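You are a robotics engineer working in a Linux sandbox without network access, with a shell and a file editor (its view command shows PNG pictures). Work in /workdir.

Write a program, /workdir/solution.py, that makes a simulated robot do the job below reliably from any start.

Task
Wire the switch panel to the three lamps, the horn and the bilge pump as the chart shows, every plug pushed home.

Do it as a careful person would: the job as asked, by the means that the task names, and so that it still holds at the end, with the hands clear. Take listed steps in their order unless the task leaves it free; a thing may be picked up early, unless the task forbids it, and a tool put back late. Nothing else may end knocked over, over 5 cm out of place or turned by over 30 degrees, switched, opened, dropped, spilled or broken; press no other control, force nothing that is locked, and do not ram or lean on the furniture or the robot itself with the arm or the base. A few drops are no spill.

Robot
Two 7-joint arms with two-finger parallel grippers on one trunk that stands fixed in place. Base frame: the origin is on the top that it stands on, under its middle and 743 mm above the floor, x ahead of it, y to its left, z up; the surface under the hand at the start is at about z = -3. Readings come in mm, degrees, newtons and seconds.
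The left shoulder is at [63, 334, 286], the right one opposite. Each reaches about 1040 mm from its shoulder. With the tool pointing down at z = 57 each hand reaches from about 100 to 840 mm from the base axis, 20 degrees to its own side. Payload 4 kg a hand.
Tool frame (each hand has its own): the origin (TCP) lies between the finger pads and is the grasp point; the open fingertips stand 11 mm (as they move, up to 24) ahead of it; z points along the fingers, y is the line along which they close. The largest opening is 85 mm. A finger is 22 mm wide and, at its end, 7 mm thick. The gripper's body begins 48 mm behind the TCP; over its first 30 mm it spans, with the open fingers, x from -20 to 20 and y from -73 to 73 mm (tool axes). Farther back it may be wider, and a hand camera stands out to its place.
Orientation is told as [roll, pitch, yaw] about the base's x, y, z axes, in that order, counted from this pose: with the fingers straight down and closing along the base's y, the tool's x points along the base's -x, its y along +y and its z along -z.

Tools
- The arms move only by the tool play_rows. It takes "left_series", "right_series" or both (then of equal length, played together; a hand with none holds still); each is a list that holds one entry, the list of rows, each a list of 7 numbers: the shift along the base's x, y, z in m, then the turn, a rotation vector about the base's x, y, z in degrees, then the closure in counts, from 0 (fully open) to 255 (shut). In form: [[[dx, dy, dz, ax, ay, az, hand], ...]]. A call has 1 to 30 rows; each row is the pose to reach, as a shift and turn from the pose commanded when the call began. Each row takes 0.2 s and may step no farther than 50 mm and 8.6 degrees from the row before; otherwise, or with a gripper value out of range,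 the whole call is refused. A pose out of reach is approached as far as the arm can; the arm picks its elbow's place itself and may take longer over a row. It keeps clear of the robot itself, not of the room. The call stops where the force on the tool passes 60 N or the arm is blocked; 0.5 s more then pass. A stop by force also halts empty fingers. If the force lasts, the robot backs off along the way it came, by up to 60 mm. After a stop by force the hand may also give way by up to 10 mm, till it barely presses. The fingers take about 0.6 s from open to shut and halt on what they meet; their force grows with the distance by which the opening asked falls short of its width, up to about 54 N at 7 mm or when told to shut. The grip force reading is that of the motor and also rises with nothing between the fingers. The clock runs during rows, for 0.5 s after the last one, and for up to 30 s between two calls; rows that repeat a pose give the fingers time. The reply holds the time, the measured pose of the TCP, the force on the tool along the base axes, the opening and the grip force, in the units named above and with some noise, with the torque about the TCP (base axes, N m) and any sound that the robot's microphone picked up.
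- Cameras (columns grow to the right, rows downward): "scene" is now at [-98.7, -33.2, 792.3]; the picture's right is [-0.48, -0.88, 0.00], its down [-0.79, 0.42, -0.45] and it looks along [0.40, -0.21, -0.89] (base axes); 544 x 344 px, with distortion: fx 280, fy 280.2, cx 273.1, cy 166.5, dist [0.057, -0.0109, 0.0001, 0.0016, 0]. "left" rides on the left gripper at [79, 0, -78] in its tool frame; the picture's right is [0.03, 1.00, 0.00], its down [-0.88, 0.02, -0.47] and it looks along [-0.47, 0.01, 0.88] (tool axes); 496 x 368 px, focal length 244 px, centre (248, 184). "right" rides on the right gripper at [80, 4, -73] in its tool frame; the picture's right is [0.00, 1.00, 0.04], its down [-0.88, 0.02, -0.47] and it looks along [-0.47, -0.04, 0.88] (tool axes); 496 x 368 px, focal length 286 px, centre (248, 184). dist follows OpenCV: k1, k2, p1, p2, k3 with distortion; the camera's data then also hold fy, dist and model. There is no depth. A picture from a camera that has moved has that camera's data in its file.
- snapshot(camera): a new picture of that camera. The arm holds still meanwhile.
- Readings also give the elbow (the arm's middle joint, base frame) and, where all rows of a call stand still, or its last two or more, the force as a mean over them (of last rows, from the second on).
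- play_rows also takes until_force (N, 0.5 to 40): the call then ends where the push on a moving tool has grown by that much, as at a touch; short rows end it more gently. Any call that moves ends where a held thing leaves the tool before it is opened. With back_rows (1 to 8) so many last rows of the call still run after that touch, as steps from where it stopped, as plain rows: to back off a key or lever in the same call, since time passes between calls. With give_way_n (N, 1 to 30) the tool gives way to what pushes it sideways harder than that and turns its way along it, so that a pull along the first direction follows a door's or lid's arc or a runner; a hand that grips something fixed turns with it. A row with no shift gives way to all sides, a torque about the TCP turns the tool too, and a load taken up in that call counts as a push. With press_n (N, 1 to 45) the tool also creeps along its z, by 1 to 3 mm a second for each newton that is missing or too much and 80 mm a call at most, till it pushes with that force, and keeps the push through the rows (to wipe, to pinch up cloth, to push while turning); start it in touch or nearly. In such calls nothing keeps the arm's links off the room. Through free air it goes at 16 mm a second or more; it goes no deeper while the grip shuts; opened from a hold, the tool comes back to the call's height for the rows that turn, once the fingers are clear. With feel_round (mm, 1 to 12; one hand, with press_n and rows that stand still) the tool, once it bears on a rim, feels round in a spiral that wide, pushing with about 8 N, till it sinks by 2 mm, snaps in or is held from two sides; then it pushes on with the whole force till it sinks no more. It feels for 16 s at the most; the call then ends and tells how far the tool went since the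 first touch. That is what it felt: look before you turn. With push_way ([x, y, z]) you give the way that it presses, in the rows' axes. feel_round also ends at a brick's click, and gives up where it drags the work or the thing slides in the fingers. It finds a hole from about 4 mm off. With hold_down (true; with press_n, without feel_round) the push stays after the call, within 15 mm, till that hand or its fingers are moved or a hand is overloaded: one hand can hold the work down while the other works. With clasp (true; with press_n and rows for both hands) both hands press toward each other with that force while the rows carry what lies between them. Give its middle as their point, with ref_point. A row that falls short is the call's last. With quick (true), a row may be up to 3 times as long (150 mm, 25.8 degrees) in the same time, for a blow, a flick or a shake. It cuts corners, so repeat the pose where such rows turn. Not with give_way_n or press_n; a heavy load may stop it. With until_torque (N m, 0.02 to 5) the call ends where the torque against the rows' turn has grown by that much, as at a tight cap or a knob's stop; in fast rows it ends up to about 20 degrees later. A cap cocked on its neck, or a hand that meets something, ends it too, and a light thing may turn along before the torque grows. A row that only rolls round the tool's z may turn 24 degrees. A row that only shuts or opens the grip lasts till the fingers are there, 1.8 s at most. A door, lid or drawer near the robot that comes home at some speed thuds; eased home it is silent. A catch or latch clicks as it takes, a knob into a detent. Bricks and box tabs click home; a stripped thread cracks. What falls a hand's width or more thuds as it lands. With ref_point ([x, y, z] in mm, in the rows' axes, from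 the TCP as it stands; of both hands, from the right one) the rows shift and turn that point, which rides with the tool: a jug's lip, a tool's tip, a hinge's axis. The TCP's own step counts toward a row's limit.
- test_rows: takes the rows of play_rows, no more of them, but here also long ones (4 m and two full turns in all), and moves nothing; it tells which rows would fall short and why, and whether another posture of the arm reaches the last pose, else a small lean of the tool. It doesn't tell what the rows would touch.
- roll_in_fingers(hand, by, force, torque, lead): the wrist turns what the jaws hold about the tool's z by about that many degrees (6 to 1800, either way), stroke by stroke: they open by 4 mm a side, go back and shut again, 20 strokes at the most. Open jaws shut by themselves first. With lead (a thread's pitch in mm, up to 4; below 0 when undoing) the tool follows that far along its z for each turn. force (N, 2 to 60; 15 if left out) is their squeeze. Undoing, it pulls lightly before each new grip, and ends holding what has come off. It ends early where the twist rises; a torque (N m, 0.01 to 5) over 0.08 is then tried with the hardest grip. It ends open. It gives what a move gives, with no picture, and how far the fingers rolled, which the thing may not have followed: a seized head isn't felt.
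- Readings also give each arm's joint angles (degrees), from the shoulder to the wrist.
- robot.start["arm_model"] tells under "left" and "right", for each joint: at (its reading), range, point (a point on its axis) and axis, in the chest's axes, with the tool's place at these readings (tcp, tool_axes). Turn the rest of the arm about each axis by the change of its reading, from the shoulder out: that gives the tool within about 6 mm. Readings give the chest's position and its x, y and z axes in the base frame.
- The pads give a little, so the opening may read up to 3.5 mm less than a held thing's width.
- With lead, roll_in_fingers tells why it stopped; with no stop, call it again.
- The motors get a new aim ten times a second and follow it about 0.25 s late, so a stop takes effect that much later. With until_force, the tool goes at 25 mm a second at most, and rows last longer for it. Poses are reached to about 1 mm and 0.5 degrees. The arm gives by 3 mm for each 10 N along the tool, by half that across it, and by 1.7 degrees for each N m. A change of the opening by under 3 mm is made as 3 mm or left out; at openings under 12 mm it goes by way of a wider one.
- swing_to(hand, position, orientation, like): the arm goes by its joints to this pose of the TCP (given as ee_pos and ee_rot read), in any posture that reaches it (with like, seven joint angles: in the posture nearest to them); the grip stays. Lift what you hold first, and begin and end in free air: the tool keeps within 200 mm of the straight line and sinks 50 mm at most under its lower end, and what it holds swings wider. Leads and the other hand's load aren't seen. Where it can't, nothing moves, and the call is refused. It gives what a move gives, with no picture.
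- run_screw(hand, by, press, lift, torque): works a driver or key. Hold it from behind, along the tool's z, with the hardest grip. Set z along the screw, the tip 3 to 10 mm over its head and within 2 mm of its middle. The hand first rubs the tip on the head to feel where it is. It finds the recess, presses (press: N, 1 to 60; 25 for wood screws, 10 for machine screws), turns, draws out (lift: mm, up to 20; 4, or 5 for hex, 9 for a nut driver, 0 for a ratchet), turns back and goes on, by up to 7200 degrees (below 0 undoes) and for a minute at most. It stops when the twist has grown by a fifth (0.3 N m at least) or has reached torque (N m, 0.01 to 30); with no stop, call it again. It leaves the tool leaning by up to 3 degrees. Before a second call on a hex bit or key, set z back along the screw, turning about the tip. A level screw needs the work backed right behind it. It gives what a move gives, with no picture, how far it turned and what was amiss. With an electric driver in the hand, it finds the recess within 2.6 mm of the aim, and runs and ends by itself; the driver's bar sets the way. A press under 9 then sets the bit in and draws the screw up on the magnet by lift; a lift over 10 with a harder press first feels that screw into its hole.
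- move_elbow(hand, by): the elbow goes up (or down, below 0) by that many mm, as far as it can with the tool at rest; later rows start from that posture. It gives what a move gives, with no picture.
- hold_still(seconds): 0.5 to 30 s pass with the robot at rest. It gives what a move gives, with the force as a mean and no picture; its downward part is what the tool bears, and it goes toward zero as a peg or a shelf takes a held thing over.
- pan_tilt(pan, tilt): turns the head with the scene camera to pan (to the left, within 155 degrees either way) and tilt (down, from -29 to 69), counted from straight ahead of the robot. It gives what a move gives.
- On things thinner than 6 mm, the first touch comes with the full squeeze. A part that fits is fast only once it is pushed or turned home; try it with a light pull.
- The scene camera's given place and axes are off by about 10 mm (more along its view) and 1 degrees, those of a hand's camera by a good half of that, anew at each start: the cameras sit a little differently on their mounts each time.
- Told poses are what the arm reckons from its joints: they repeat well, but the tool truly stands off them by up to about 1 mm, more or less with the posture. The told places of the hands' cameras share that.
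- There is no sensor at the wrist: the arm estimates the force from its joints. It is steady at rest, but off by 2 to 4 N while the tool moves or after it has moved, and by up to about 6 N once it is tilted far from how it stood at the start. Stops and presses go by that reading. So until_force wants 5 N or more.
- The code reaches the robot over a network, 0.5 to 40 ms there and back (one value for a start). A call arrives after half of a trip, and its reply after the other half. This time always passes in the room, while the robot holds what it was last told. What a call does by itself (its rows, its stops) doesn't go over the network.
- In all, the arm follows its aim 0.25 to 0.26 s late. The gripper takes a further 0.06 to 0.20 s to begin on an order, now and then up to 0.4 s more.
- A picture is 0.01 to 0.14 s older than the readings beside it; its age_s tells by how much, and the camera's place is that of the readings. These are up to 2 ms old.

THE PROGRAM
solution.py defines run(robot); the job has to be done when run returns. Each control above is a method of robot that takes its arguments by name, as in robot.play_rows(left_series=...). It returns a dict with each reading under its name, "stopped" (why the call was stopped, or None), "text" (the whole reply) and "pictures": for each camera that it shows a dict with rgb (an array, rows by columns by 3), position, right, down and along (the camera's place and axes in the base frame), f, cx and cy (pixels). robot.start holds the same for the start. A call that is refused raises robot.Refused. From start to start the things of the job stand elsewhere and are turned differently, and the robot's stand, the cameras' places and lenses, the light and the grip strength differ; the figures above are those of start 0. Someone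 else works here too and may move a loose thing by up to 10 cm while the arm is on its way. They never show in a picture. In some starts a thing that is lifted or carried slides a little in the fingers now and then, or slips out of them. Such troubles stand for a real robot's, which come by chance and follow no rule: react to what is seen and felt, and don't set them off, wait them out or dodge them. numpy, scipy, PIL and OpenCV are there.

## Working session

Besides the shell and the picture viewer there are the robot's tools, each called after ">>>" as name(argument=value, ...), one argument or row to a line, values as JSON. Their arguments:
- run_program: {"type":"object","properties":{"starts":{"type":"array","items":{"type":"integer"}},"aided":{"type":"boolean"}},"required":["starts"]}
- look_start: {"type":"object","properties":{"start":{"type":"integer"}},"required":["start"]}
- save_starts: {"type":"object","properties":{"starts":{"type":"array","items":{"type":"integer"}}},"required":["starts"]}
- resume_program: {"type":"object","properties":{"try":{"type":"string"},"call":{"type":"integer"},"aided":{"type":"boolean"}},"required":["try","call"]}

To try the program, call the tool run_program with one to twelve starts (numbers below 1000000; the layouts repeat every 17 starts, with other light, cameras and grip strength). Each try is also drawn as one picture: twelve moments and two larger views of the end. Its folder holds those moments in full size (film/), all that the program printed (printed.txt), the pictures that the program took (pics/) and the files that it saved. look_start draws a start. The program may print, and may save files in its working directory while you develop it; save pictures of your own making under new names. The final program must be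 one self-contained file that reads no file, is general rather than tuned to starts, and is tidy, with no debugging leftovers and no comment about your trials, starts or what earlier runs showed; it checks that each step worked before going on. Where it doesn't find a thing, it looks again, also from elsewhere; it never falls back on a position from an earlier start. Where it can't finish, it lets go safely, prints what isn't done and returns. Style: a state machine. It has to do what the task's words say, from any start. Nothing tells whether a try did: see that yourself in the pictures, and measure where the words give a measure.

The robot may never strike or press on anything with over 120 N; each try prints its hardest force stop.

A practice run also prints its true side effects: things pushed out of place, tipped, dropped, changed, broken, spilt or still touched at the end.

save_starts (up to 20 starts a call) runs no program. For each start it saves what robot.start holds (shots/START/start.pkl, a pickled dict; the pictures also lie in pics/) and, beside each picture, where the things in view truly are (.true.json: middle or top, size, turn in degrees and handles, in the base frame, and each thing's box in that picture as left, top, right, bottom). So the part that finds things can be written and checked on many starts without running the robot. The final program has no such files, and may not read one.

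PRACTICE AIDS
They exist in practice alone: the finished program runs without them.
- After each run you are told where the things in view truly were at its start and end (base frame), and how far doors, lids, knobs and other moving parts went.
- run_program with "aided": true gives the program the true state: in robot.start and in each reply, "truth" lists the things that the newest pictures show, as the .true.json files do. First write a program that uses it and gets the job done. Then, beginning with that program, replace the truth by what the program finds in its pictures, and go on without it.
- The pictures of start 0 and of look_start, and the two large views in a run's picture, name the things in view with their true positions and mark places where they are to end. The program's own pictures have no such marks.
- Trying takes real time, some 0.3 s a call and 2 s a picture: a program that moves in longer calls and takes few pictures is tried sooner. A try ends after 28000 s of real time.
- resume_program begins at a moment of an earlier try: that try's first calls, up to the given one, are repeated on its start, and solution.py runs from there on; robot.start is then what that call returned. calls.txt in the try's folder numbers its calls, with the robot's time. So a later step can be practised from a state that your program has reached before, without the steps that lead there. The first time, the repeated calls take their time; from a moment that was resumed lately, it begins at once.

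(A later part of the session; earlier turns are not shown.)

View /workdir/view/a.png

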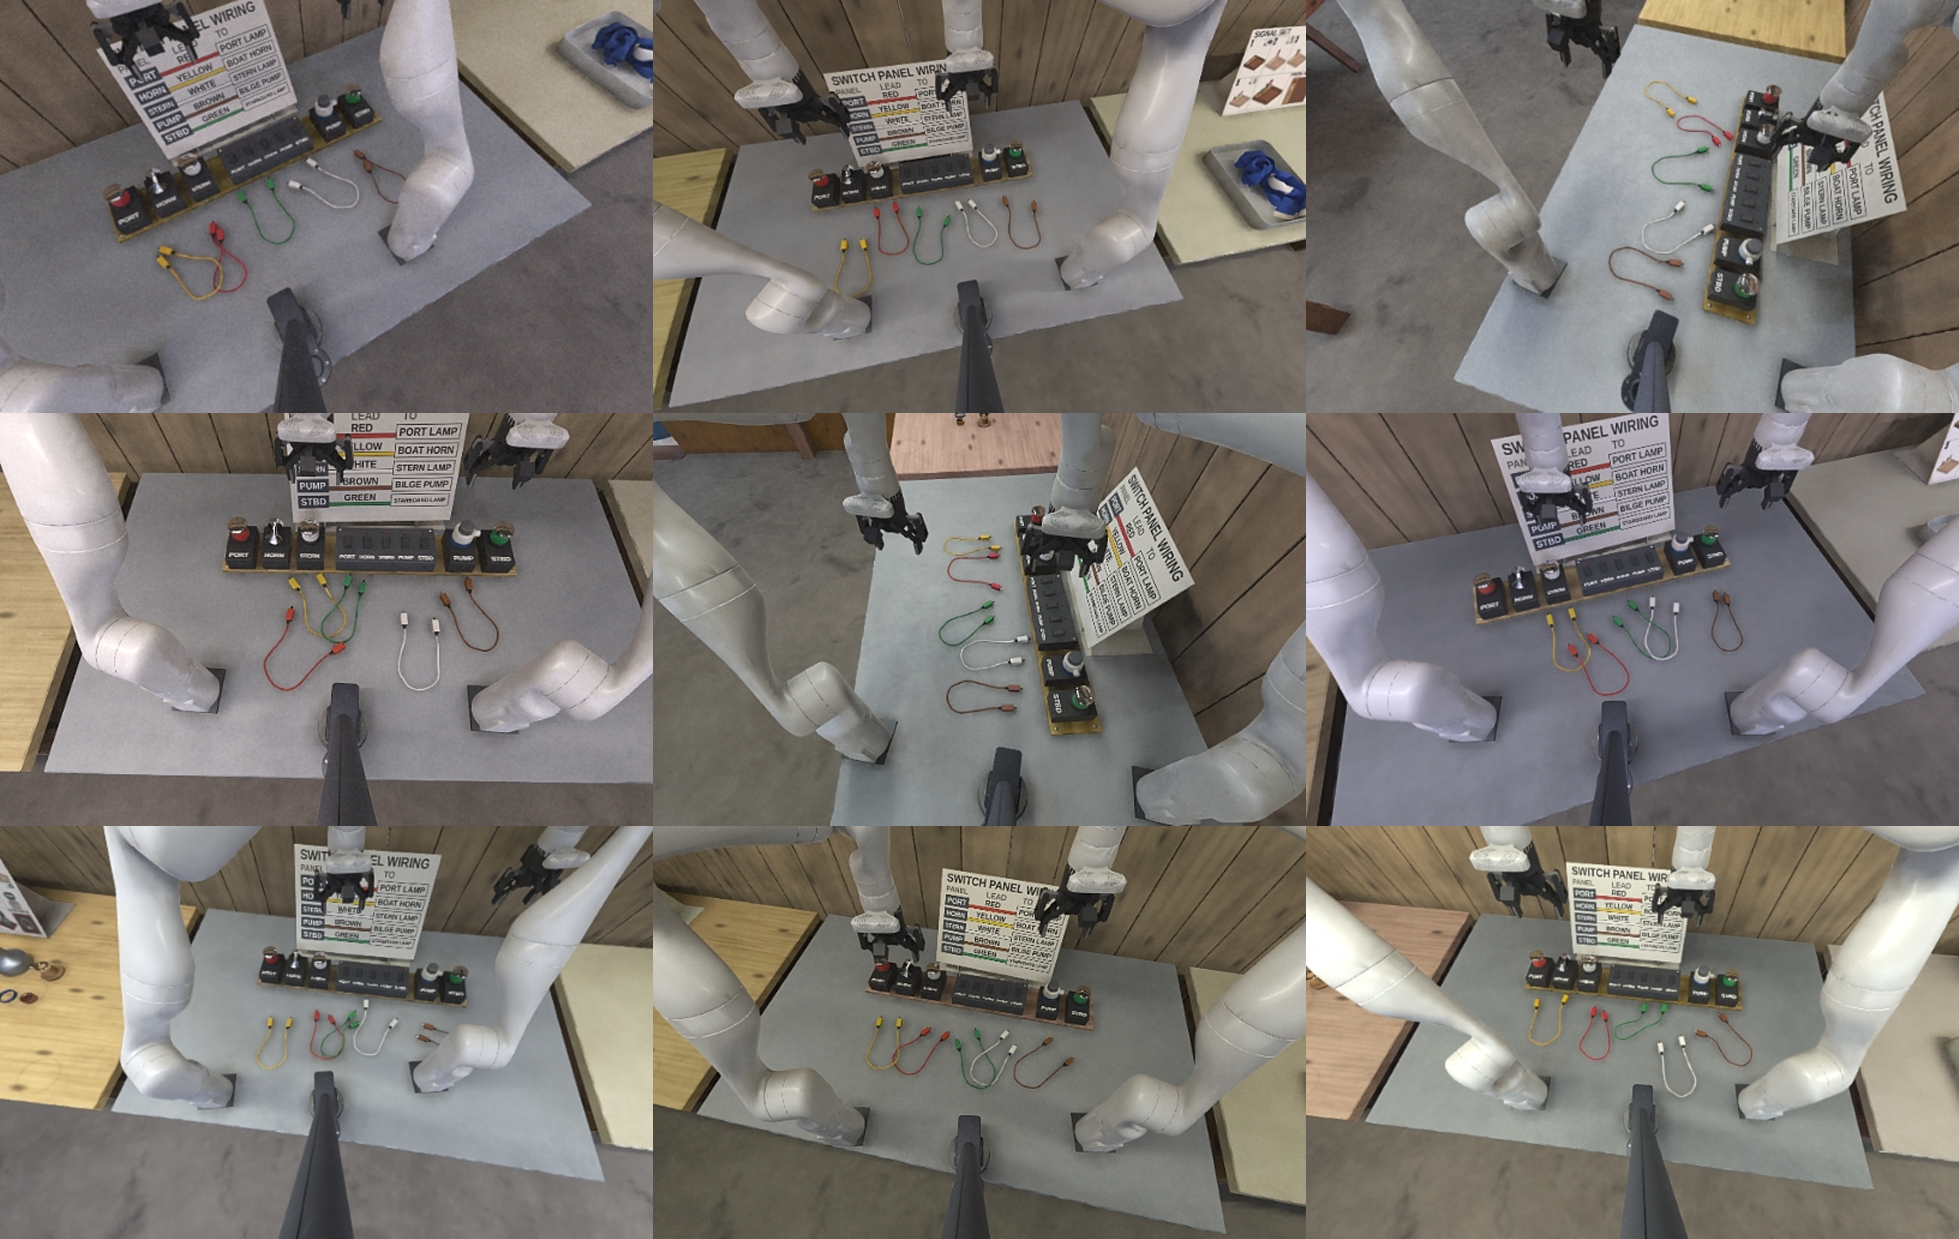

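View /workdir/view/b.png

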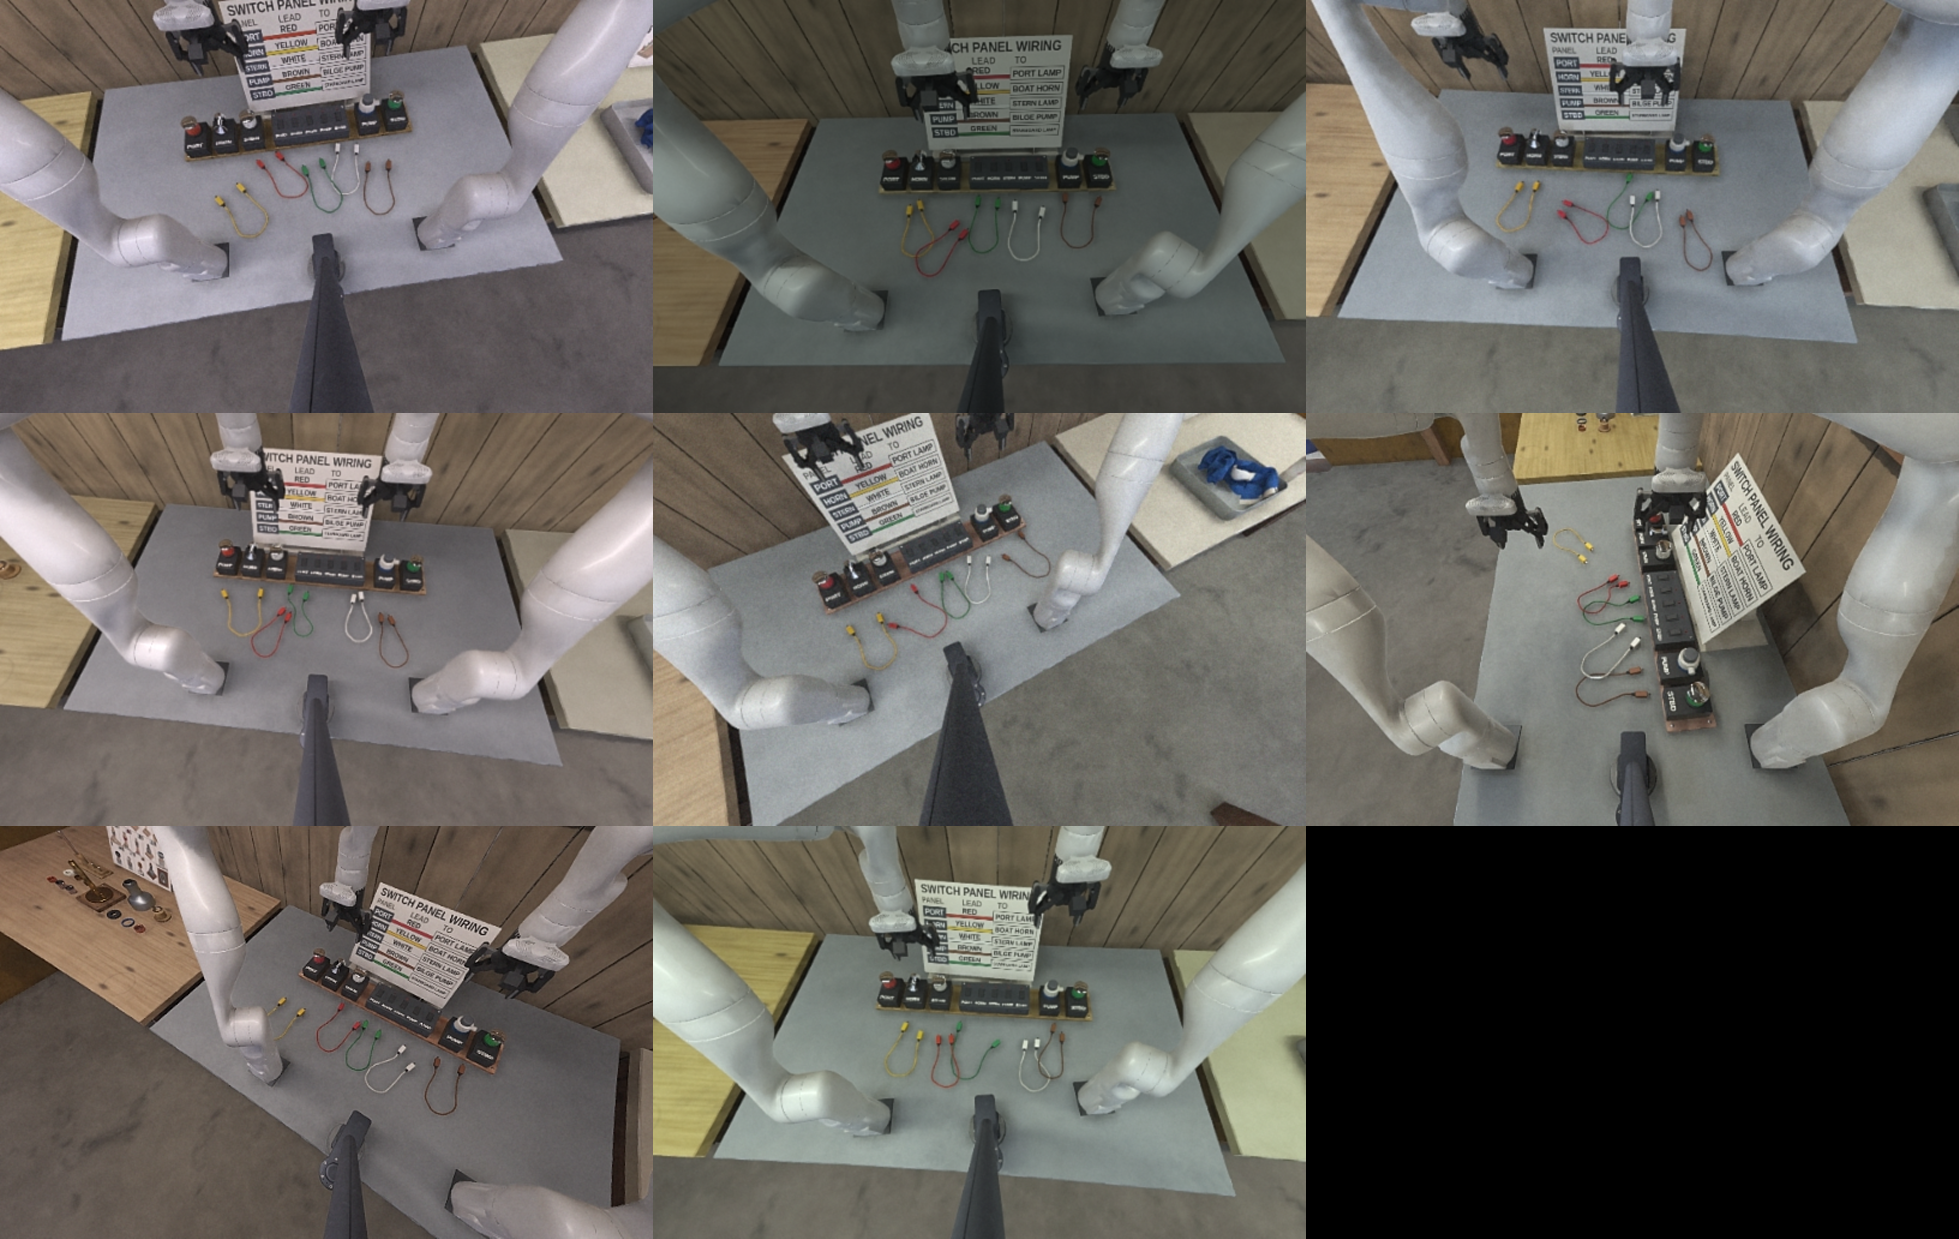

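View /workdir/view/c.png

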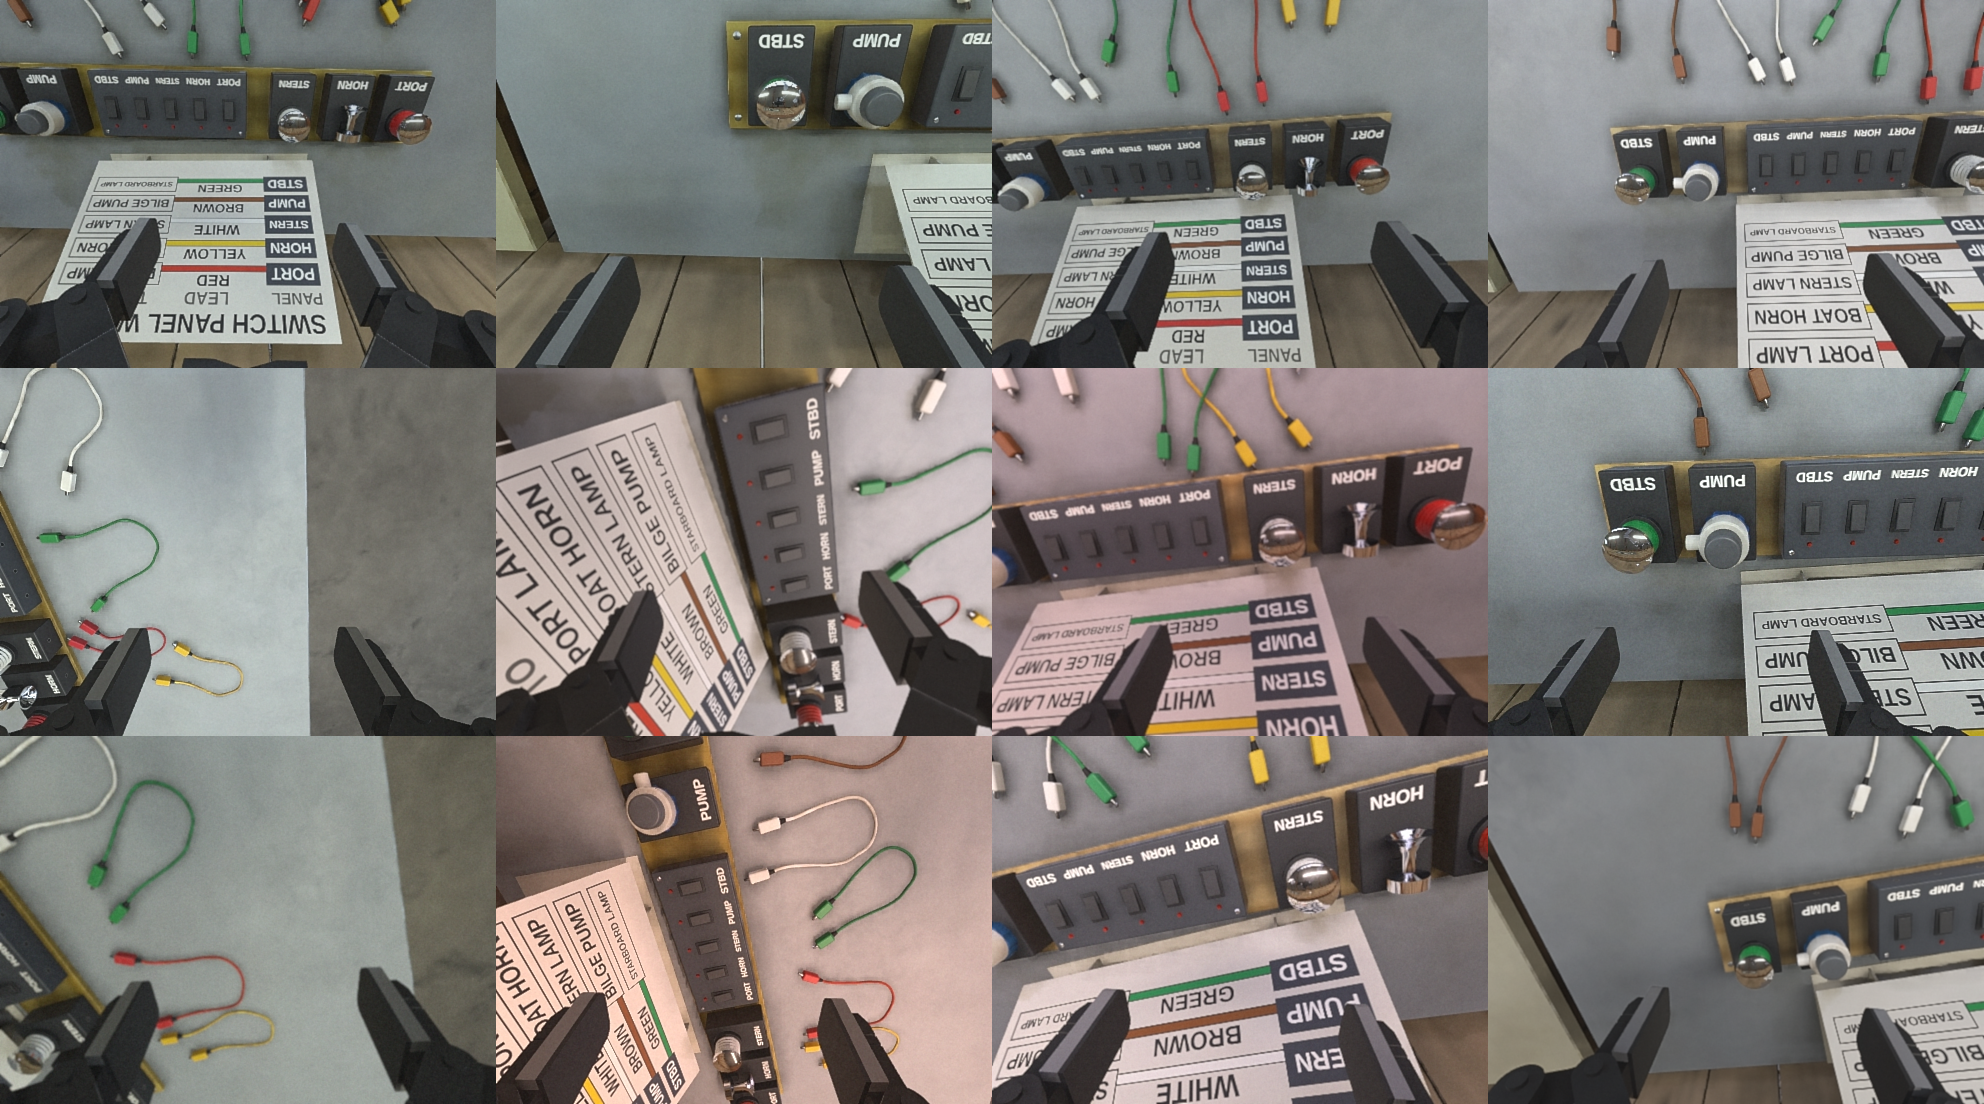

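```bash
cd /workdir; cat > dev/sum.py <<'E'
import pickle,json,numpy as np
for s in range(17):
    d=pickle.load(open(f'shots/{s}/start.pkl','rb'))
    t=json.load(open(f'shots/{s}/pics/000_scene.true.json'))['things']
    print('==',s,d['left_ee_pos'],d['left_ee_rot'],d['right_ee_pos'],d['right_ee_rot'],d['head pan, tilt'],d['chest position'],[(c,p['f'],p['rgb'].shape[:2], 'dist' in p) for c,p in d['pictures'].items()])
    print('   ',d['left_joint angles'],d['right_joint angles'])
    print('   ',[ (x['name'][:2],x['centre'],x['yaw']) for x in t if 'plug' in x['name']], set(tuple(x['size']) for x in t if 'plug' in x['name']))
    print('   ',[ (x['name'],x['centre'],x.get('yaw'),x.get('size'),x.get('foot_top_z')) for x in t if 'plug' not in x['name'] and 'lead' not in x['name']])
E
python3 dev/sum.py; python3 dev/mont.py view/a.png 2 2 shots/2/pics/000_left.png shots/4/pics/000_left.png shots/14/pics/000_left.png shots/14/pics/000_right.png
```

```text
== 0 [459.7, -7.8, 375.5] [0.0, 0.0, 0.0] [495.4, -446.9, 317.4] [0.0, 0.0, 0.0] [-28.4, 63.2] [0.0, 0.1, 285.9] [('scene', 280.0, (344, 544), True), ('right', 285.9, (368, 496), False), ('left', 243.8, (368, 496), False)]
    [39.4, 30.1, -1.4, 53.5, 0.7, 96.3, 139.5] [22.5, 26.6, 59.9, 82.0, -22.9, 84.4, -143.0]
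    [('re', [300.0, 69.0, 5.0], -107.0), ('re', [324.0, 80.0, 6.0], -110.0), ('ye', [301.0, 213.0, 5.0], -70.0), ('ye', [326.0, 199.0, 5.0], -46.0), ('wh', [338.0, -158.0, 5.0], -50.0), ('wh', [377.0, -232.0, 5.0], -67.0), ('br', [290.0, -361.0, 5.0], -97.0), ('br', [337.0, -364.0, 5.0], -70.0), ('gr', [373.0, -19.0, 5.0], -80.0), ('gr', [372.0, -102.0, 5.0], -97.0)] {(15.0, 15.0, 48.0)}
    [('wiring chart', [653.0, -85.0, 141.0], -88.0, [396.0, 182.0, 288.0], [-3.0, 285.0])]
== 1 [386.6, 249.7, 363.3] [-0.2, 0.0, 0.0] [453.0, -80.3, 335.4] [0.0, 0.0, 0.0] [-11.9, 61.9] [0.1, 0.1, 285.8] [('scene', 217.4, (344, 544), True), ('right', 239.0, (368, 496), False), ('left', 250.8, (368, 496), False)]
    [125.7, -31.3, 75.1, 94.5, 30.1, 93.7, 129.1] [20.7, 22.5, -18.1, 74.2, 6.9, 84.3, 141.8]
    [('re', [383.0, 262.0, 7.0], -81.0), ('re', [393.0, 198.0, 7.0], -81.0), ('ye', [286.0, 364.0, 7.0], -94.0), ('ye', [277.0, 303.0, 7.0], -77.0), ('wh', [356.0, -16.0, 7.0], -70.0), ('wh', [353.0, -62.0, 7.0], -62.0), ('br', [343.0, -178.0, 7.0], -84.0), ('br', [303.0, -270.0, 7.0], -104.0), ('gr', [356.0, 121.0, 7.0], -92.0), ('gr', [306.0, 33.0, 7.0], -121.0)] {(15.0, 15.0, 50.0)}
    [('wiring chart', [654.0, 102.0, 148.0], -90.0, [411.0, 188.0, 299.0], [-1.0, 298.0])]
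== 2 [421.5, 342.7, 349.5] [0.0, 0.0, -0.1] [440.0, -133.8, 267.7] [0.0, 0.0, 0.0] [22.9, 61.1] [0.0, -0.1, 285.8] [('scene', 261.5, (344, 544), True), ('right', 287.9, (368, 496), False), ('left', 262.7, (368, 496), False)]
    [119.5, -41.3, 73.0, 92.8, 39.7, 99.0, 135.8] [2.3, 22.2, -35.5, 90.8, 13.4, 71.2, 139.9]
    [('re', [719.0, 10.0, -2.0], 148.0), ('re', [680.0, 40.0, -2.0], 137.0), ('ye', [825.0, 172.0, -2.0], 168.0), ('ye', [737.0, 220.0, -2.0], 142.0), ('wh', [396.0, 68.0, -2.0], -110.0), ('wh', [360.0, -29.0, -2.0], -126.0), ('br', [229.0, 23.0, -2.0], -165.0), ('br', [140.0, 17.0, -2.0], 174.0), ('gr', [625.0, 71.0, -2.0], -134.0), ('gr', [491.0, 17.0, -2.0], -178.0)] {(15.0, 15.0, 50.0)}
    [('wiring chart', [577.0, -254.0, 132.0], -170.0, [389.0, 178.0, 283.0], [-10.0, 273.0])]
== 3 [451.5, 85.8, 264.9] [0.0, 0.0, 0.0] [469.2, -274.9, 261.6] [0.1, -0.1, 0.0] [3.9, 66.0] [0.1, -0.0, 285.6] [('scene', 290.1, (344, 544), True), ('right', 279.4, (368, 496), False), ('left', 238.8, (368, 496), False)]
    [14.5, 25.3, -26.4, 84.8, 11.5, 72.6, 137.9] [-39.2, 40.4, -82.2, 93.7, 40.4, 82.0, 132.7]
    [('re', [264.0, 148.0, 0.0], -96.0), ('re', [183.0, 21.0, 0.0], -142.0), ('ye', [352.0, 147.0, 0.0], -51.0), ('ye', [370.0, 77.0, 0.0], -60.0), ('wh', [270.0, -137.0, 0.0], -87.0), ('wh', [256.0, -214.0, 0.0], -85.0), ('br', [333.0, -243.0, 0.0], -65.0), ('br', [381.0, -306.0, 0.0], -86.0), ('gr', [370.0, 8.0, 0.0], -103.0), ('gr', [352.0, -29.0, 0.0], -99.0)] {(16.0, 16.0, 51.0)}
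    [('wiring chart', [638.0, -38.0, 146.0], -85.0, [425.0, 195.0, 309.0], [-8.0, 301.0])]
== 4 [439.1, 320.3, 270.9] [-0.1, 0.0, 0.0] [373.9, -42.3, 332.9] [0.0, 0.0, 0.0] [10.9, 56.7] [0.1, 0.0, 285.9] [('scene', 270.3, (344, 544), True), ('right', 277.7, (368, 496), False), ('left', 281.6, (368, 496), False)]
    [-49.9, 31.6, -78.7, 98.3, 31.7, 77.0, 145.1] [36.2, 16.2, -8.4, 82.7, 2.4, 81.2, 135.4]
    [('re', [719.0, 143.0, 0.0], -164.0), ('re', [586.0, 112.0, 0.0], 164.0), ('ye', [805.0, 190.0, 0.0], -161.0), ('ye', [759.0, 143.0, 0.0], -170.0), ('wh', [404.0, 5.0, 0.0], -160.0), ('wh', [331.0, 13.0, 0.0], -160.0), ('br', [250.0, 8.0, 0.0], -173.0), ('br', [195.0, 17.0, 0.0], -170.0), ('gr', [510.0, 125.0, 0.0], -138.0), ('gr', [454.0, 112.0, 0.0], -127.0)] {(15.0, 15.0, 48.0)}
    [('wiring chart', [605.0, -220.0, 142.0], -167.0, [411.0, 188.0, 299.0], [-8.0, 291.0])]
== 5 [445.1, 115.4, 263.2] [0.0, 0.0, 0.0] [456.8, -294.5, 298.1] [0.1, 0.0, -0.1] [-1.6, 62.0] [0.0, 0.0, 286.0] [('scene', 258.6, (344, 544), True), ('right', 272.9, (368, 496), False), ('left', 278.3, (368, 496), False)]
    [5.8, 24.0, -34.0, 88.9, 13.9, 71.4, 138.1] [-44.4, 37.9, -86.3, 91.4, 37.7, 86.6, 136.4]
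    [('re', [233.0, 111.0, -1.0], -55.0), ('re', [266.0, 58.0, -1.0], -42.0), ('ye', [325.0, 181.0, -1.0], -72.0), ('ye', [345.0, 120.0, -1.0], -72.0), ('wh', [379.0, -114.0, -1.0], -95.0), ('wh', [359.0, -182.0, -1.0], -98.0), ('br', [398.0, -306.0, -1.0], -92.0), ('br', [387.0, -337.0, -1.0], -85.0), ('gr', [318.0, -12.0, -1.0], -51.0), ('gr', [369.0, -57.0, -1.0], -52.0)] {(15.0, 15.0, 49.0)}
    [('wiring chart', [655.0, 50.0, 156.0], -72.0, [455.0, 209.0, 331.0], [-9.0, 322.0])]
== 6 [453.2, -78.0, 321.9] [0.0, 0.0, 0.0] [509.1, -584.6, 263.9] [-0.2, 0.0, -0.1] [-4.0, 65.5] [0.0, -0.1, 285.8] [('scene', 205.9, (344, 544), True), ('right', 243.5, (368, 496), False), ('left', 245.6, (368, 496), False)]
    [47.1, 36.8, 2.7, 51.7, -1.6, 91.6, 135.1] [-12.2, 31.6, 30.2, 74.8, -15.5, 77.5, -138.2]
    [('re', [305.0, 15.0, 0.0], -98.0), ('re', [287.0, -38.0, 0.0], -65.0), ('ye', [289.0, 177.0, 0.0], -95.0), ('ye', [283.0, 113.0, 0.0], -105.0), ('wh', [340.0, -167.0, 0.0], -99.0), ('wh', [256.0, -255.0, 0.0], -133.0), ('br', [193.0, -347.0, 0.0], -26.0), ('br', [234.0, -375.0, 0.0], -26.0), ('gr', [298.0, -112.0, 0.0], -134.0), ('gr', [260.0, -118.0, 0.0], -158.0)] {(16.0, 16.0, 51.0)}
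    [('wiring chart', [639.0, -163.0, 153.0], -101.0, [445.0, 204.0, 324.0], [-8.0, 315.0])]
== 7 [419.0, 190.4, 273.0] [0.0, 0.0, 0.1] [415.4, -198.6, 367.8] [0.0, -0.1, -0.1] [1.4, 60.3] [0.1, 0.0, 285.7] [('scene', 239.5, (344, 544), True), ('right', 271.9, (368, 496), False), ('left', 245.7, (368, 496), False)]
    [-9.5, 16.8, -39.7, 97.5, 11.3, 69.8, 147.1] [-24.0, 16.6, -59.4, 84.2, 14.3, 87.1, 144.9]
    [('re', [362.0, 149.0, 2.0], -133.0), ('re', [347.0, 85.0, 2.0], -127.0), ('ye', [394.0, 303.0, 2.0], -94.0), ('ye', [392.0, 238.0, 2.0], -88.0), ('wh', [357.0, -105.0, 2.0], -128.0), ('wh', [305.0, -129.0, 2.0], -122.0), ('br', [338.0, -242.0, 2.0], -143.0), ('br', [269.0, -297.0, 2.0], -143.0), ('gr', [317.0, 42.0, 2.0], -73.0), ('gr', [357.0, -18.0, 2.0], -72.0)] {(15.0, 15.0, 48.0)}
    [('wiring chart', [677.0, -85.0, 141.0], -103.0, [405.0, 186.0, 294.0], [-6.0, 288.0])]
== 8 [386.2, 250.6, 376.3] [0.0, -0.1, 0.1] [452.9, -78.0, 307.3] [-0.1, 0.0, 0.1] [3.0, 64.7] [0.0, -0.1, 285.9] [('scene', 216.7, (344, 544), True), ('right', 259.6, (368, 496), False), ('left', 241.2, (368, 496), False)]
    [125.3, -30.2, 74.9, 92.3, 29.3, 95.4, 130.4] [21.8, 23.2, -16.5, 78.2, 6.6, 79.6, 141.8]
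    [('re', [345.0, 177.0, 6.0], -96.0), ('re', [330.0, 137.0, 6.0], -73.0), ('ye', [372.0, 378.0, 6.0], -86.0), ('ye', [393.0, 284.0, 6.0], -102.0), ('wh', [221.0, -55.0, 6.0], -80.0), ('wh', [247.0, -124.0, 6.0], -79.0), ('br', [278.0, -188.0, 6.0], -24.0), ('br', [341.0, -269.0, 6.0], -56.0), ('gr', [367.0, 2.0, 6.0], -105.0), ('gr', [369.0, -66.0, 6.0], -102.0)] {(15.0, 15.0, 50.0)}
    [('wiring chart', [651.0, 68.0, 144.0], -94.0, [400.0, 183.0, 291.0], [-2.0, 289.0])]
== 9 [424.9, 175.6, 333.9] [0.0, -0.1, -0.2] [432.3, -157.5, 329.9] [0.0, 0.0, 0.0] [-7.1, 68.8] [-0.2, 0.1, 285.7] [('scene', 222.8, (344, 544), True), ('right', 289.0, (368, 496), False), ('left', 251.2, (368, 496), False)]
    [-3.6, 14.7, -34.5, 87.2, 8.4, 80.6, 148.8] [-4.0, 17.9, -39.6, 85.2, 11.4, 80.9, 143.9]
    [('re', [367.0, 175.0, 2.0], -55.0), ('re', [388.0, 109.0, 2.0], -55.0), ('ye', [250.0, 307.0, 2.0], -55.0), ('ye', [288.0, 241.0, 2.0], -54.0), ('wh', [394.0, -89.0, 2.0], -101.0), ('wh', [381.0, -152.0, 2.0], -101.0), ('br', [307.0, -177.0, 2.0], -106.0), ('br', [304.0, -247.0, 2.0], -102.0), ('gr', [323.0, 30.0, 2.0], -74.0), ('gr', [342.0, -30.0, 2.0], -76.0)] {(16.0, 16.0, 50.0)}
    [('wiring chart', [654.0, -14.0, 146.0], -88.0, [418.0, 192.0, 304.0], [-6.0, 298.0])]
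== 10 [368.8, 73.4, 370.8] [0.0, 0.1, 0.1] [454.4, -298.1, 308.0] [0.0, 0.0, 0.0] [-4.0, 61.5] [0.1, -0.1, 285.8] [('scene', 231.8, (344, 544), True), ('right', 281.2, (368, 496), False), ('left', 280.8, (368, 496), False)]
    [31.3, 12.6, -10.7, 80.6, 2.2, 87.1, 138.1] [-45.4, 36.1, -85.7, 90.5, 36.0, 87.0, 138.5]
    [('re', [300.0, 99.0, 6.0], -134.0), ('re', [267.0, 72.0, 5.0], -128.0), ('ye', [359.0, 243.0, 5.0], -91.0), ('ye', [377.0, 210.0, 5.0], -75.0), ('wh', [355.0, -92.0, 5.0], -97.0), ('wh', [328.0, -175.0, 5.0], -109.0), ('br', [375.0, -257.0, 5.0], -100.0), ('br', [354.0, -359.0, 5.0], -121.0), ('gr', [380.0, 24.0, 5.0], -102.0), ('gr', [367.0, -38.0, 5.0], -102.0)] {(16.0, 16.0, 51.0)}
    [('wiring chart', [666.0, -45.0, 161.0], -92.0, [451.0, 207.0, 328.0], [-2.0, 325.0])]
== 11 [498.5, 359.5, 307.4] [0.0, 0.0, 0.0] [374.7, -32.7, 339.7] [0.0, 0.0, 0.0] [-0.9, 64.3] [0.0, -0.0, 285.8] [('scene', 217.1, (344, 544), True), ('right', 263.2, (368, 496), False), ('left', 257.7, (368, 496), False)]
    [35.8, 25.6, 61.3, 85.6, -22.5, 82.1, -153.8] [38.9, 16.9, -6.0, 80.4, 1.8, 82.7, 135.1]
    [('re', [243.0, 216.0, 1.0], -43.0), ('re', [282.0, 200.0, 1.0], -22.0), ('ye', [347.0, 369.0, 1.0], -113.0), ('ye', [347.0, 312.0, 1.0], -103.0), ('wh', [289.0, -14.0, 1.0], -92.0), ('wh', [306.0, -98.0, 1.0], -95.0), ('br', [212.0, -172.0, 1.0], -86.0), ('br', [233.0, -198.0, 1.0], -76.0), ('gr', [377.0, -4.0, 1.0], -110.0), ('gr', [303.0, -70.0, 1.0], -124.0)] {(15.0, 15.0, 49.0)}
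    [('wiring chart', [647.0, 35.0, 143.0], -91.0, [412.0, 189.0, 300.0], [-7.0, 293.0])]
== 12 [422.3, 184.0, 341.5] [0.0, 0.0, 0.1] [440.0, -134.4, 324.3] [0.0, 0.0, -0.1] [4.9, 62.6] [-0.2, -0.0, 285.7] [('scene', 212.8, (344, 544), True), ('right', 273.0, (368, 496), False), ('left', 236.6, (368, 496), False)]
    [6.2, 12.0, -19.6, 87.3, 4.0, 81.3, 153.9] [-0.3, 20.7, -39.8, 82.9, 13.2, 81.1, 140.3]
    [('re', [307.0, 140.0, 1.0], -124.0), ('re', [286.0, 115.0, 1.0], -108.0), ('ye', [359.0, 352.0, 1.0], -56.0), ('ye', [373.0, 224.0, 1.0], -88.0), ('wh', [379.0, -108.0, 1.0], -100.0), ('wh', [392.0, -135.0, 1.0], -81.0), ('br', [310.0, -203.0, 1.0], -86.0), ('br', [304.0, -238.0, 1.0], -67.0), ('gr', [399.0, 120.0, 1.0], -98.0), ('gr', [374.0, 61.0, 1.0], -105.0)] {(15.0, 15.0, 49.0)}
    [('wiring chart', [666.0, 65.0, 147.0], -91.0, [422.0, 193.0, 307.0], [-6.0, 300.0])]
== 13 [538.3, 71.9, 323.7] [0.0, 0.0, 0.0] [461.5, -287.7, 317.7] [0.0, 0.0, -0.1] [-25.4, 68.8] [0.1, -0.0, 285.8] [('scene', 207.5, (344, 544), True), ('right', 251.9, (368, 496), False), ('left', 258.6, (368, 496), False)]
    [19.3, 34.4, -18.8, 57.4, 10.5, 89.6, 145.0] [-42.2, 33.9, -81.6, 87.7, 33.5, 87.3, 140.3]
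    [('re', [239.0, 152.0, 4.0], -36.0), ('re', [340.0, 45.0, 4.0], -81.0), ('ye', [281.0, 283.0, 4.0], -75.0), ('ye', [284.0, 184.0, 4.0], -90.0), ('wh', [366.0, -177.0, 4.0], -113.0), ('wh', [335.0, -239.0, 4.0], -123.0), ('br', [319.0, -303.0, 4.0], -60.0), ('br', [382.0, -400.0, 4.0], -84.0), ('gr', [343.0, -59.0, 4.0], -110.0), ('gr', [336.0, -88.0, 4.0], -81.0)] {(15.0, 15.0, 48.0)}
    [('wiring chart', [638.0, -8.0, 148.0], -86.0, [417.0, 191.0, 303.0], [-3.0, 300.0])]
== 14 [474.5, 266.5, 273.3] [-0.1, -0.1, 0.1] [452.8, -80.1, 331.8] [0.0, 0.0, 0.0] [0.1, 58.4] [0.0, -0.0, 285.9] [('scene', 257.5, (344, 544), True), ('right', 233.0, (368, 496), False), ('left', 259.7, (368, 496), False)]
    [-34.0, 31.6, -67.8, 91.1, 29.8, 77.5, 142.5] [18.8, 22.9, -21.2, 74.7, 8.2, 83.8, 140.7]
    [('re', [591.0, 59.0, 1.0], -142.0), ('re', [566.0, 26.0, 3.0], -159.0), ('ye', [743.0, 149.0, 1.0], 130.0), ('ye', [682.0, 168.0, 1.0], 132.0), ('wh', [395.0, 34.0, 1.0], -130.0), ('wh', [346.0, -11.0, 1.0], -128.0), ('br', [259.0, -8.0, 1.0], -168.0), ('br', [193.0, -23.0, 1.0], 180.0), ('gr', [505.0, -9.0, 1.0], -152.0), ('gr', [430.0, -21.0, 1.0], 176.0)] {(16.0, 16.0, 51.0)}
    [('wiring chart', [551.0, -272.0, 155.0], -174.0, [445.0, 204.0, 324.0], [-7.0, 317.0])]
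== 15 [454.9, 297.5, 290.6] [0.0, -0.1, 0.0] [449.1, -98.1, 318.0] [0.0, 0.0, -0.1] [33.1, 61.3] [0.2, -0.1, 285.7] [('scene', 204.0, (344, 544), True), ('right', 281.0, (368, 496), False), ('left', 251.5, (368, 496), False)]
    [-38.8, 24.0, -62.3, 93.0, 21.8, 76.2, 153.3] [14.5, 21.9, -24.2, 79.3, 8.9, 80.7, 141.3]
    [('re', [403.0, 249.0, 3.0], -89.0), ('re', [361.0, 159.0, 3.0], -99.0), ('ye', [300.0, 455.0, 3.0], -95.0), ('ye', [299.0, 364.0, 3.0], -97.0), ('wh', [363.0, -18.0, 3.0], -102.0), ('wh', [319.0, -67.0, 3.0], -109.0), ('br', [383.0, -135.0, 3.0], -79.0), ('br', [403.0, -210.0, 3.0], -88.0), ('gr', [383.0, 134.0, 3.0], -81.0), ('gr', [372.0, 77.0, 3.0], -86.0)] {(15.0, 15.0, 49.0)}
    [('wiring chart', [677.0, 123.0, 141.0], -94.0, [401.0, 184.0, 292.0], [-5.0, 287.0])]
== 16 [431.5, 157.6, 263.3] [0.0, 0.1, 0.0] [411.0, -206.3, 360.6] [0.0, -0.1, -0.1] [-5.9, 63.4] [-0.2, -0.1, 285.6] [('scene', 210.3, (344, 544), True), ('right', 254.5, (368, 496), False), ('left', 265.3, (368, 496), False)]
    [-4.2, 20.9, -39.8, 94.5, 14.0, 69.8, 141.3] [-31.8, 20.0, -71.5, 86.3, 19.0, 87.2, 140.4]
    [('re', [300.0, 146.0, -1.0], -89.0), ('re', [298.0, 101.0, -1.0], -88.0), ('ye', [361.0, 263.0, -1.0], -112.0), ('ye', [323.0, 209.0, -1.0], -103.0), ('wh', [256.0, -149.0, -1.0], -106.0), ('wh', [257.0, -190.0, -1.0], -106.0), ('br', [310.0, -256.0, -1.0], -113.0), ('br', [271.0, -278.0, -1.0], -102.0), ('gr', [346.0, 74.0, -1.0], -105.0), ('gr', [269.0, -50.0, -1.0], -142.0)] {(15.0, 15.0, 49.0)}
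    [('wiring chart', [624.0, -26.0, 139.0], -101.0, [407.0, 186.0, 296.0], [-8.0, 287.0])]
```

View /workdir/view/a.png

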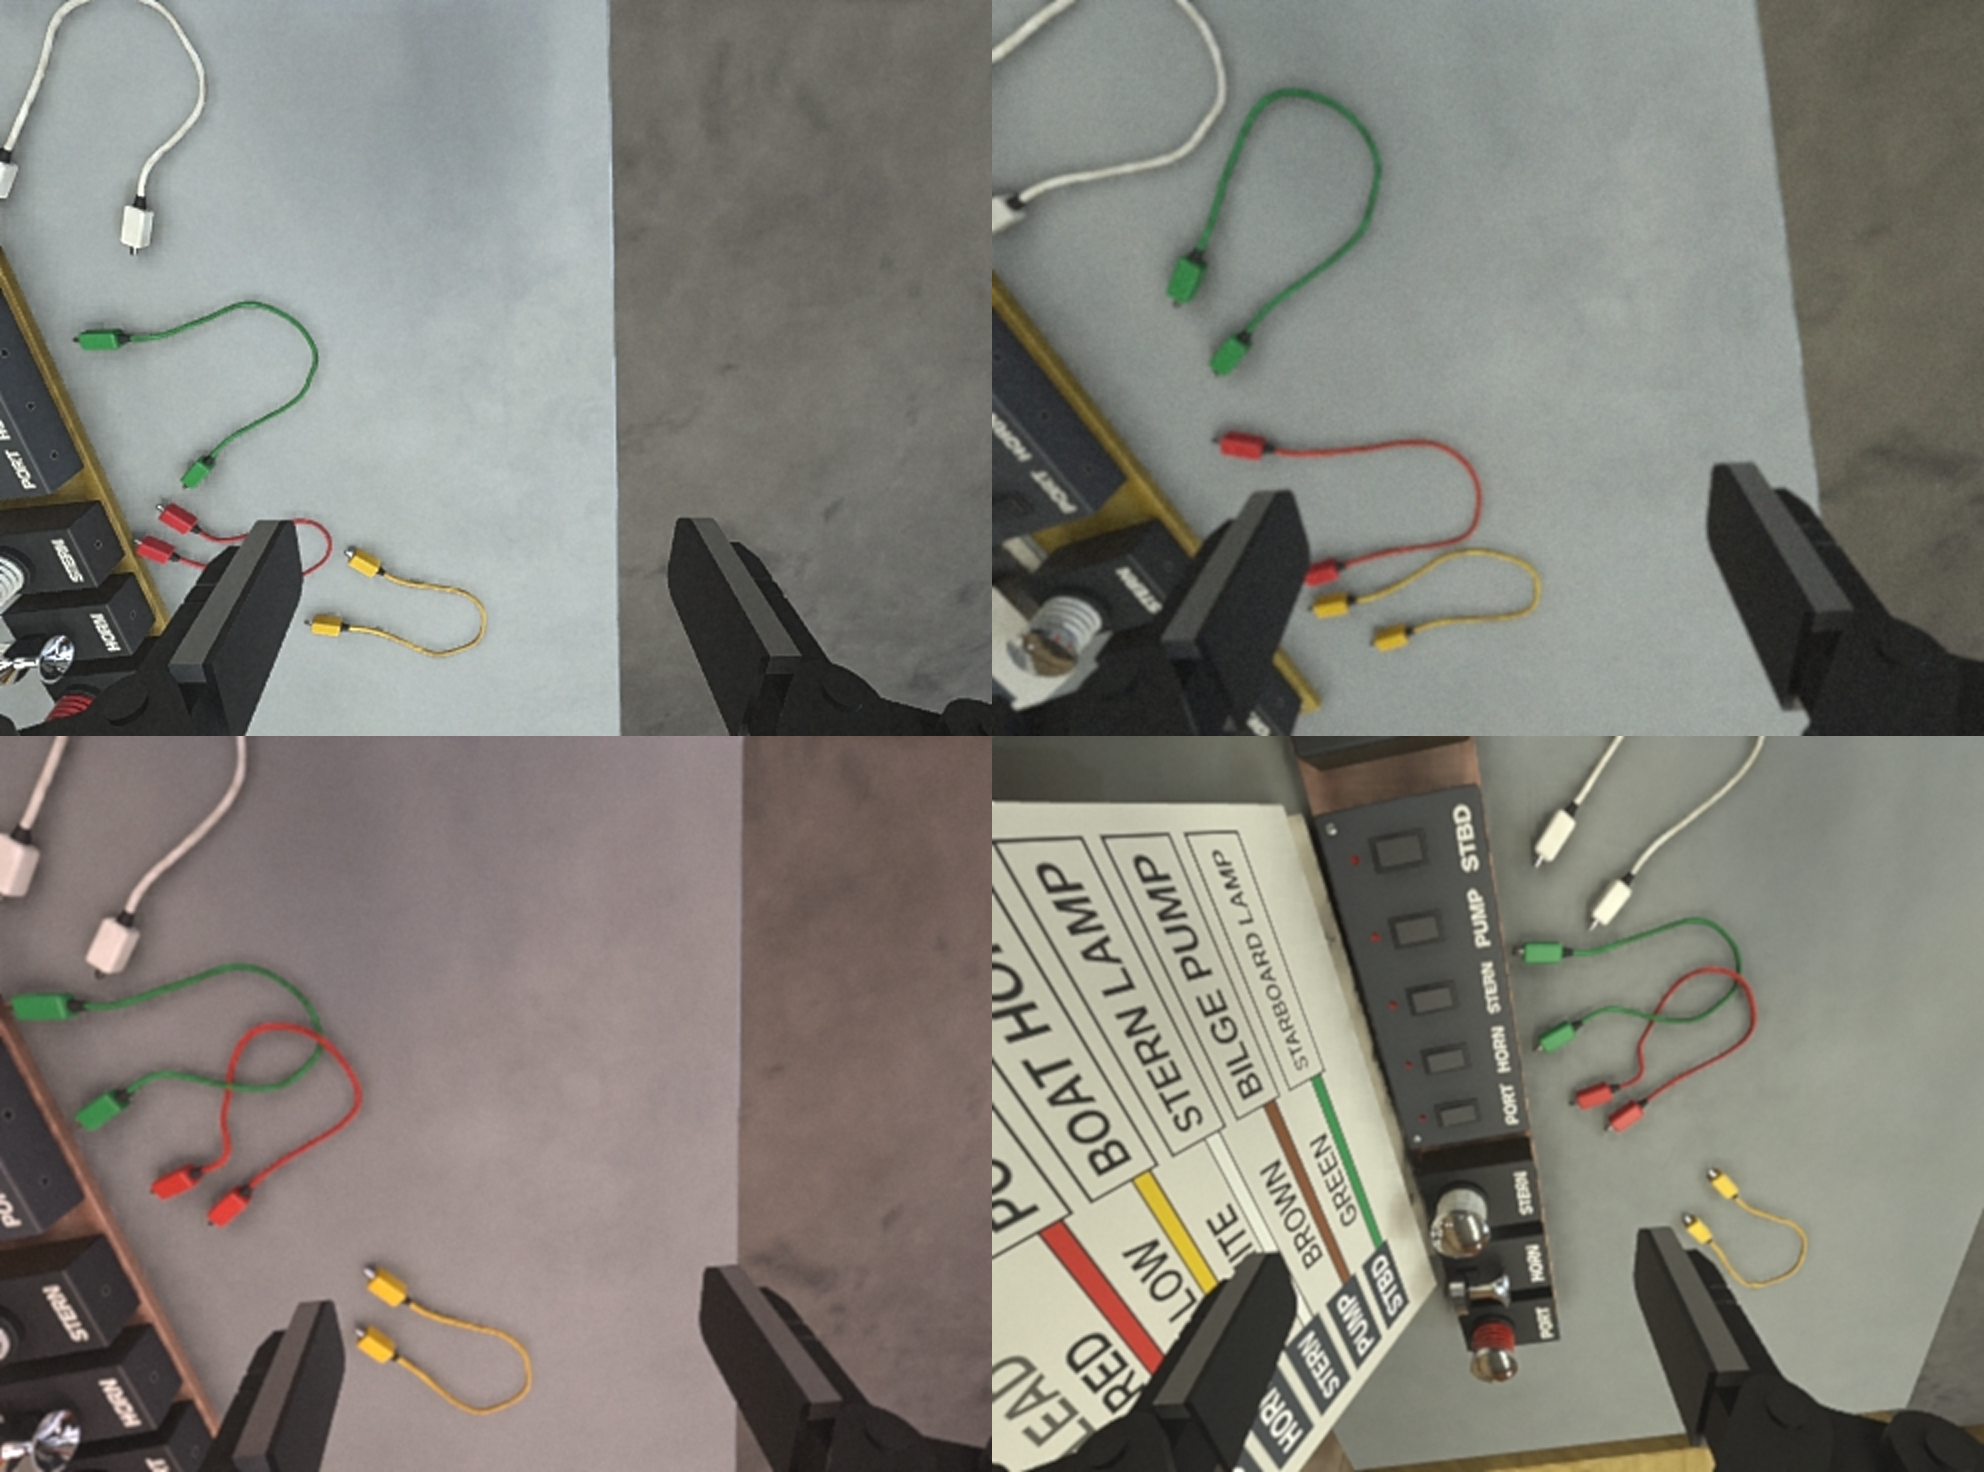

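>>> save_starts(
  starts=[17,18,19,34,36,51,100,257,1003,5004,20011,99999,123456,555555,777001,900002],
)

```text
shots/17: start.pkl, pics/000_scene.true.json, pics/000_right.true.json, pics/000_left.true.json
shots/18: start.pkl, pics/000_scene.true.json, pics/000_right.true.json, pics/000_left.true.json
shots/19: start.pkl, pics/000_scene.true.json, pics/000_right.true.json, pics/000_left.true.json
shots/34: start.pkl, pics/000_scene.true.json, pics/000_right.true.json, pics/000_left.true.json
shots/36: start.pkl, pics/000_scene.true.json, pics/000_right.true.json, pics/000_left.true.json
shots/51: start.pkl, pics/000_scene.true.json, pics/000_right.true.json, pics/000_left.true.json
shots/100: start.pkl, pics/000_scene.true.json, pics/000_right.true.json, pics/000_left.true.json
shots/257: start.pkl, pics/000_scene.true.json, pics/000_right.true.json, pics/000_left.true.json
shots/1003: start.pkl, pics/000_scene.true.json, pics/000_right.true.json, pics/000_left.true.json
shots/5004: start.pkl, pics/000_scene.true.json, pics/000_right.true.json, pics/000_left.true.json
shots/20011: start.pkl, pics/000_scene.true.json, pics/000_right.true.json, pics/000_left.true.json
shots/99999: start.pkl, pics/000_scene.true.json, pics/000_right.true.json, pics/000_left.true.json
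shots/123456: start.pkl, pics/000_scene.true.json, pics/000_right.true.json, pics/000_left.true.json
shots/555555: start.pkl, pics/000_scene.true.json, pics/000_right.true.json, pics/000_left.true.json
shots/777001: start.pkl, pics/000_scene.true.json, pics/000_right.true.json, pics/000_left.true.json
shots/900002: start.pkl, pics/000_scene.true.json, pics/000_right.true.json, pics/000_left.true.json
```

```bash
cd /workdir; cat > solution.py <<'E'
import numpy as np, pickle, time
from scipy.spatial.transform import Rotation as Rot
R0=np.diag([-1.,1,-1])
def rot(rpy): return Rot.from_euler('xyz',rpy,degrees=True).as_matrix()@R0
class Arm:
    def __init__(s,robot,h):
        s.r=robot;s.h=h;s.p=np.array(robot.start[h+'_ee_pos'],float);s.R=rot(robot.start[h+'_ee_rot']);s.g=0
    def move(s,p,R=None,g=None,step=40,**k):
        R=s.R if R is None else R; g=s.g if g is None else g
        d=np.array(p,float)-s.p; rv=Rot.from_matrix(R@s.R.T).as_rotvec(degrees=True)
        n=int(max(1,np.ceil(np.linalg.norm(d)/step),np.ceil(np.linalg.norm(rv)/8)))
        rows=[[*(d*(i+1)/n/1000),*(rv*(i+1)/n),g] for i in range(n)]
        t=time.time()
        o=s.r.play_rows(**{s.h+'_series':[[[float(x) for x in r] for r in rows]]},**k)
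        s.p=np.array(p,float);s.R=R;s.g=g
        print(p,round(time.time()-t,2),o['clock'],o[s.h+'_ee_pos'],o[s.h+'_ee_rot'],o[s.h+'_contact_force'],o[s.h+'_finger_gap'],o[s.h+'_joint angles'],o['stopped'],list(o.get('pictures',{})))
        return o
def run(robot):
    print([a for a in dir(robot) if not a.startswith('_')])
    L=Arm(robot,'left')
    o=L.move([330,-8,250]); print(o['text']); print(o.keys())
    o=robot.snapshot(camera='left'); print(o['text']); print(o.keys())
    L.move([330,-30,130]); robot.snapshot(camera='left')
    L.move([373,-19,50],g=130); robot.snapshot(camera='left')
    L.move([340,-60,70],rot([0,-30,0]),g=0); robot.snapshot(camera='left')
    L.move([370,-60,45],rot([0,-30,0]),g=0); robot.snapshot(camera='left')
    L.move([340,170,70],rot([0,-30,0]),g=0); robot.snapshot(camera='left')
    L.move([365,170,45],rot([0,-30,0]),g=0); robot.snapshot(camera='left')
    L.move([300,0,150],rot([0,-30,0]),g=0); robot.snapshot(camera='left')
    L.move([400,-80,200],rot([0,-45,0]),g=0); robot.snapshot(camera='left')
    print(robot.test_rows(left_series=[[[0,0,-0.1,0,0,90,0],[0,0,-0.1,0,0,170,0],[0.9,0,-0.1,0,0,170,0]]]))
    o=robot.pan_tilt(pan=-5,tilt=55); print(o['text'],list(o.get('pictures',{})))
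    robot.snapshot(camera='scene')
    for g in (50,100,150,180,200,220,255): L.move(L.p,g=g)
    robot.snapshot(camera='left')
E
```

```text
(no output)
```

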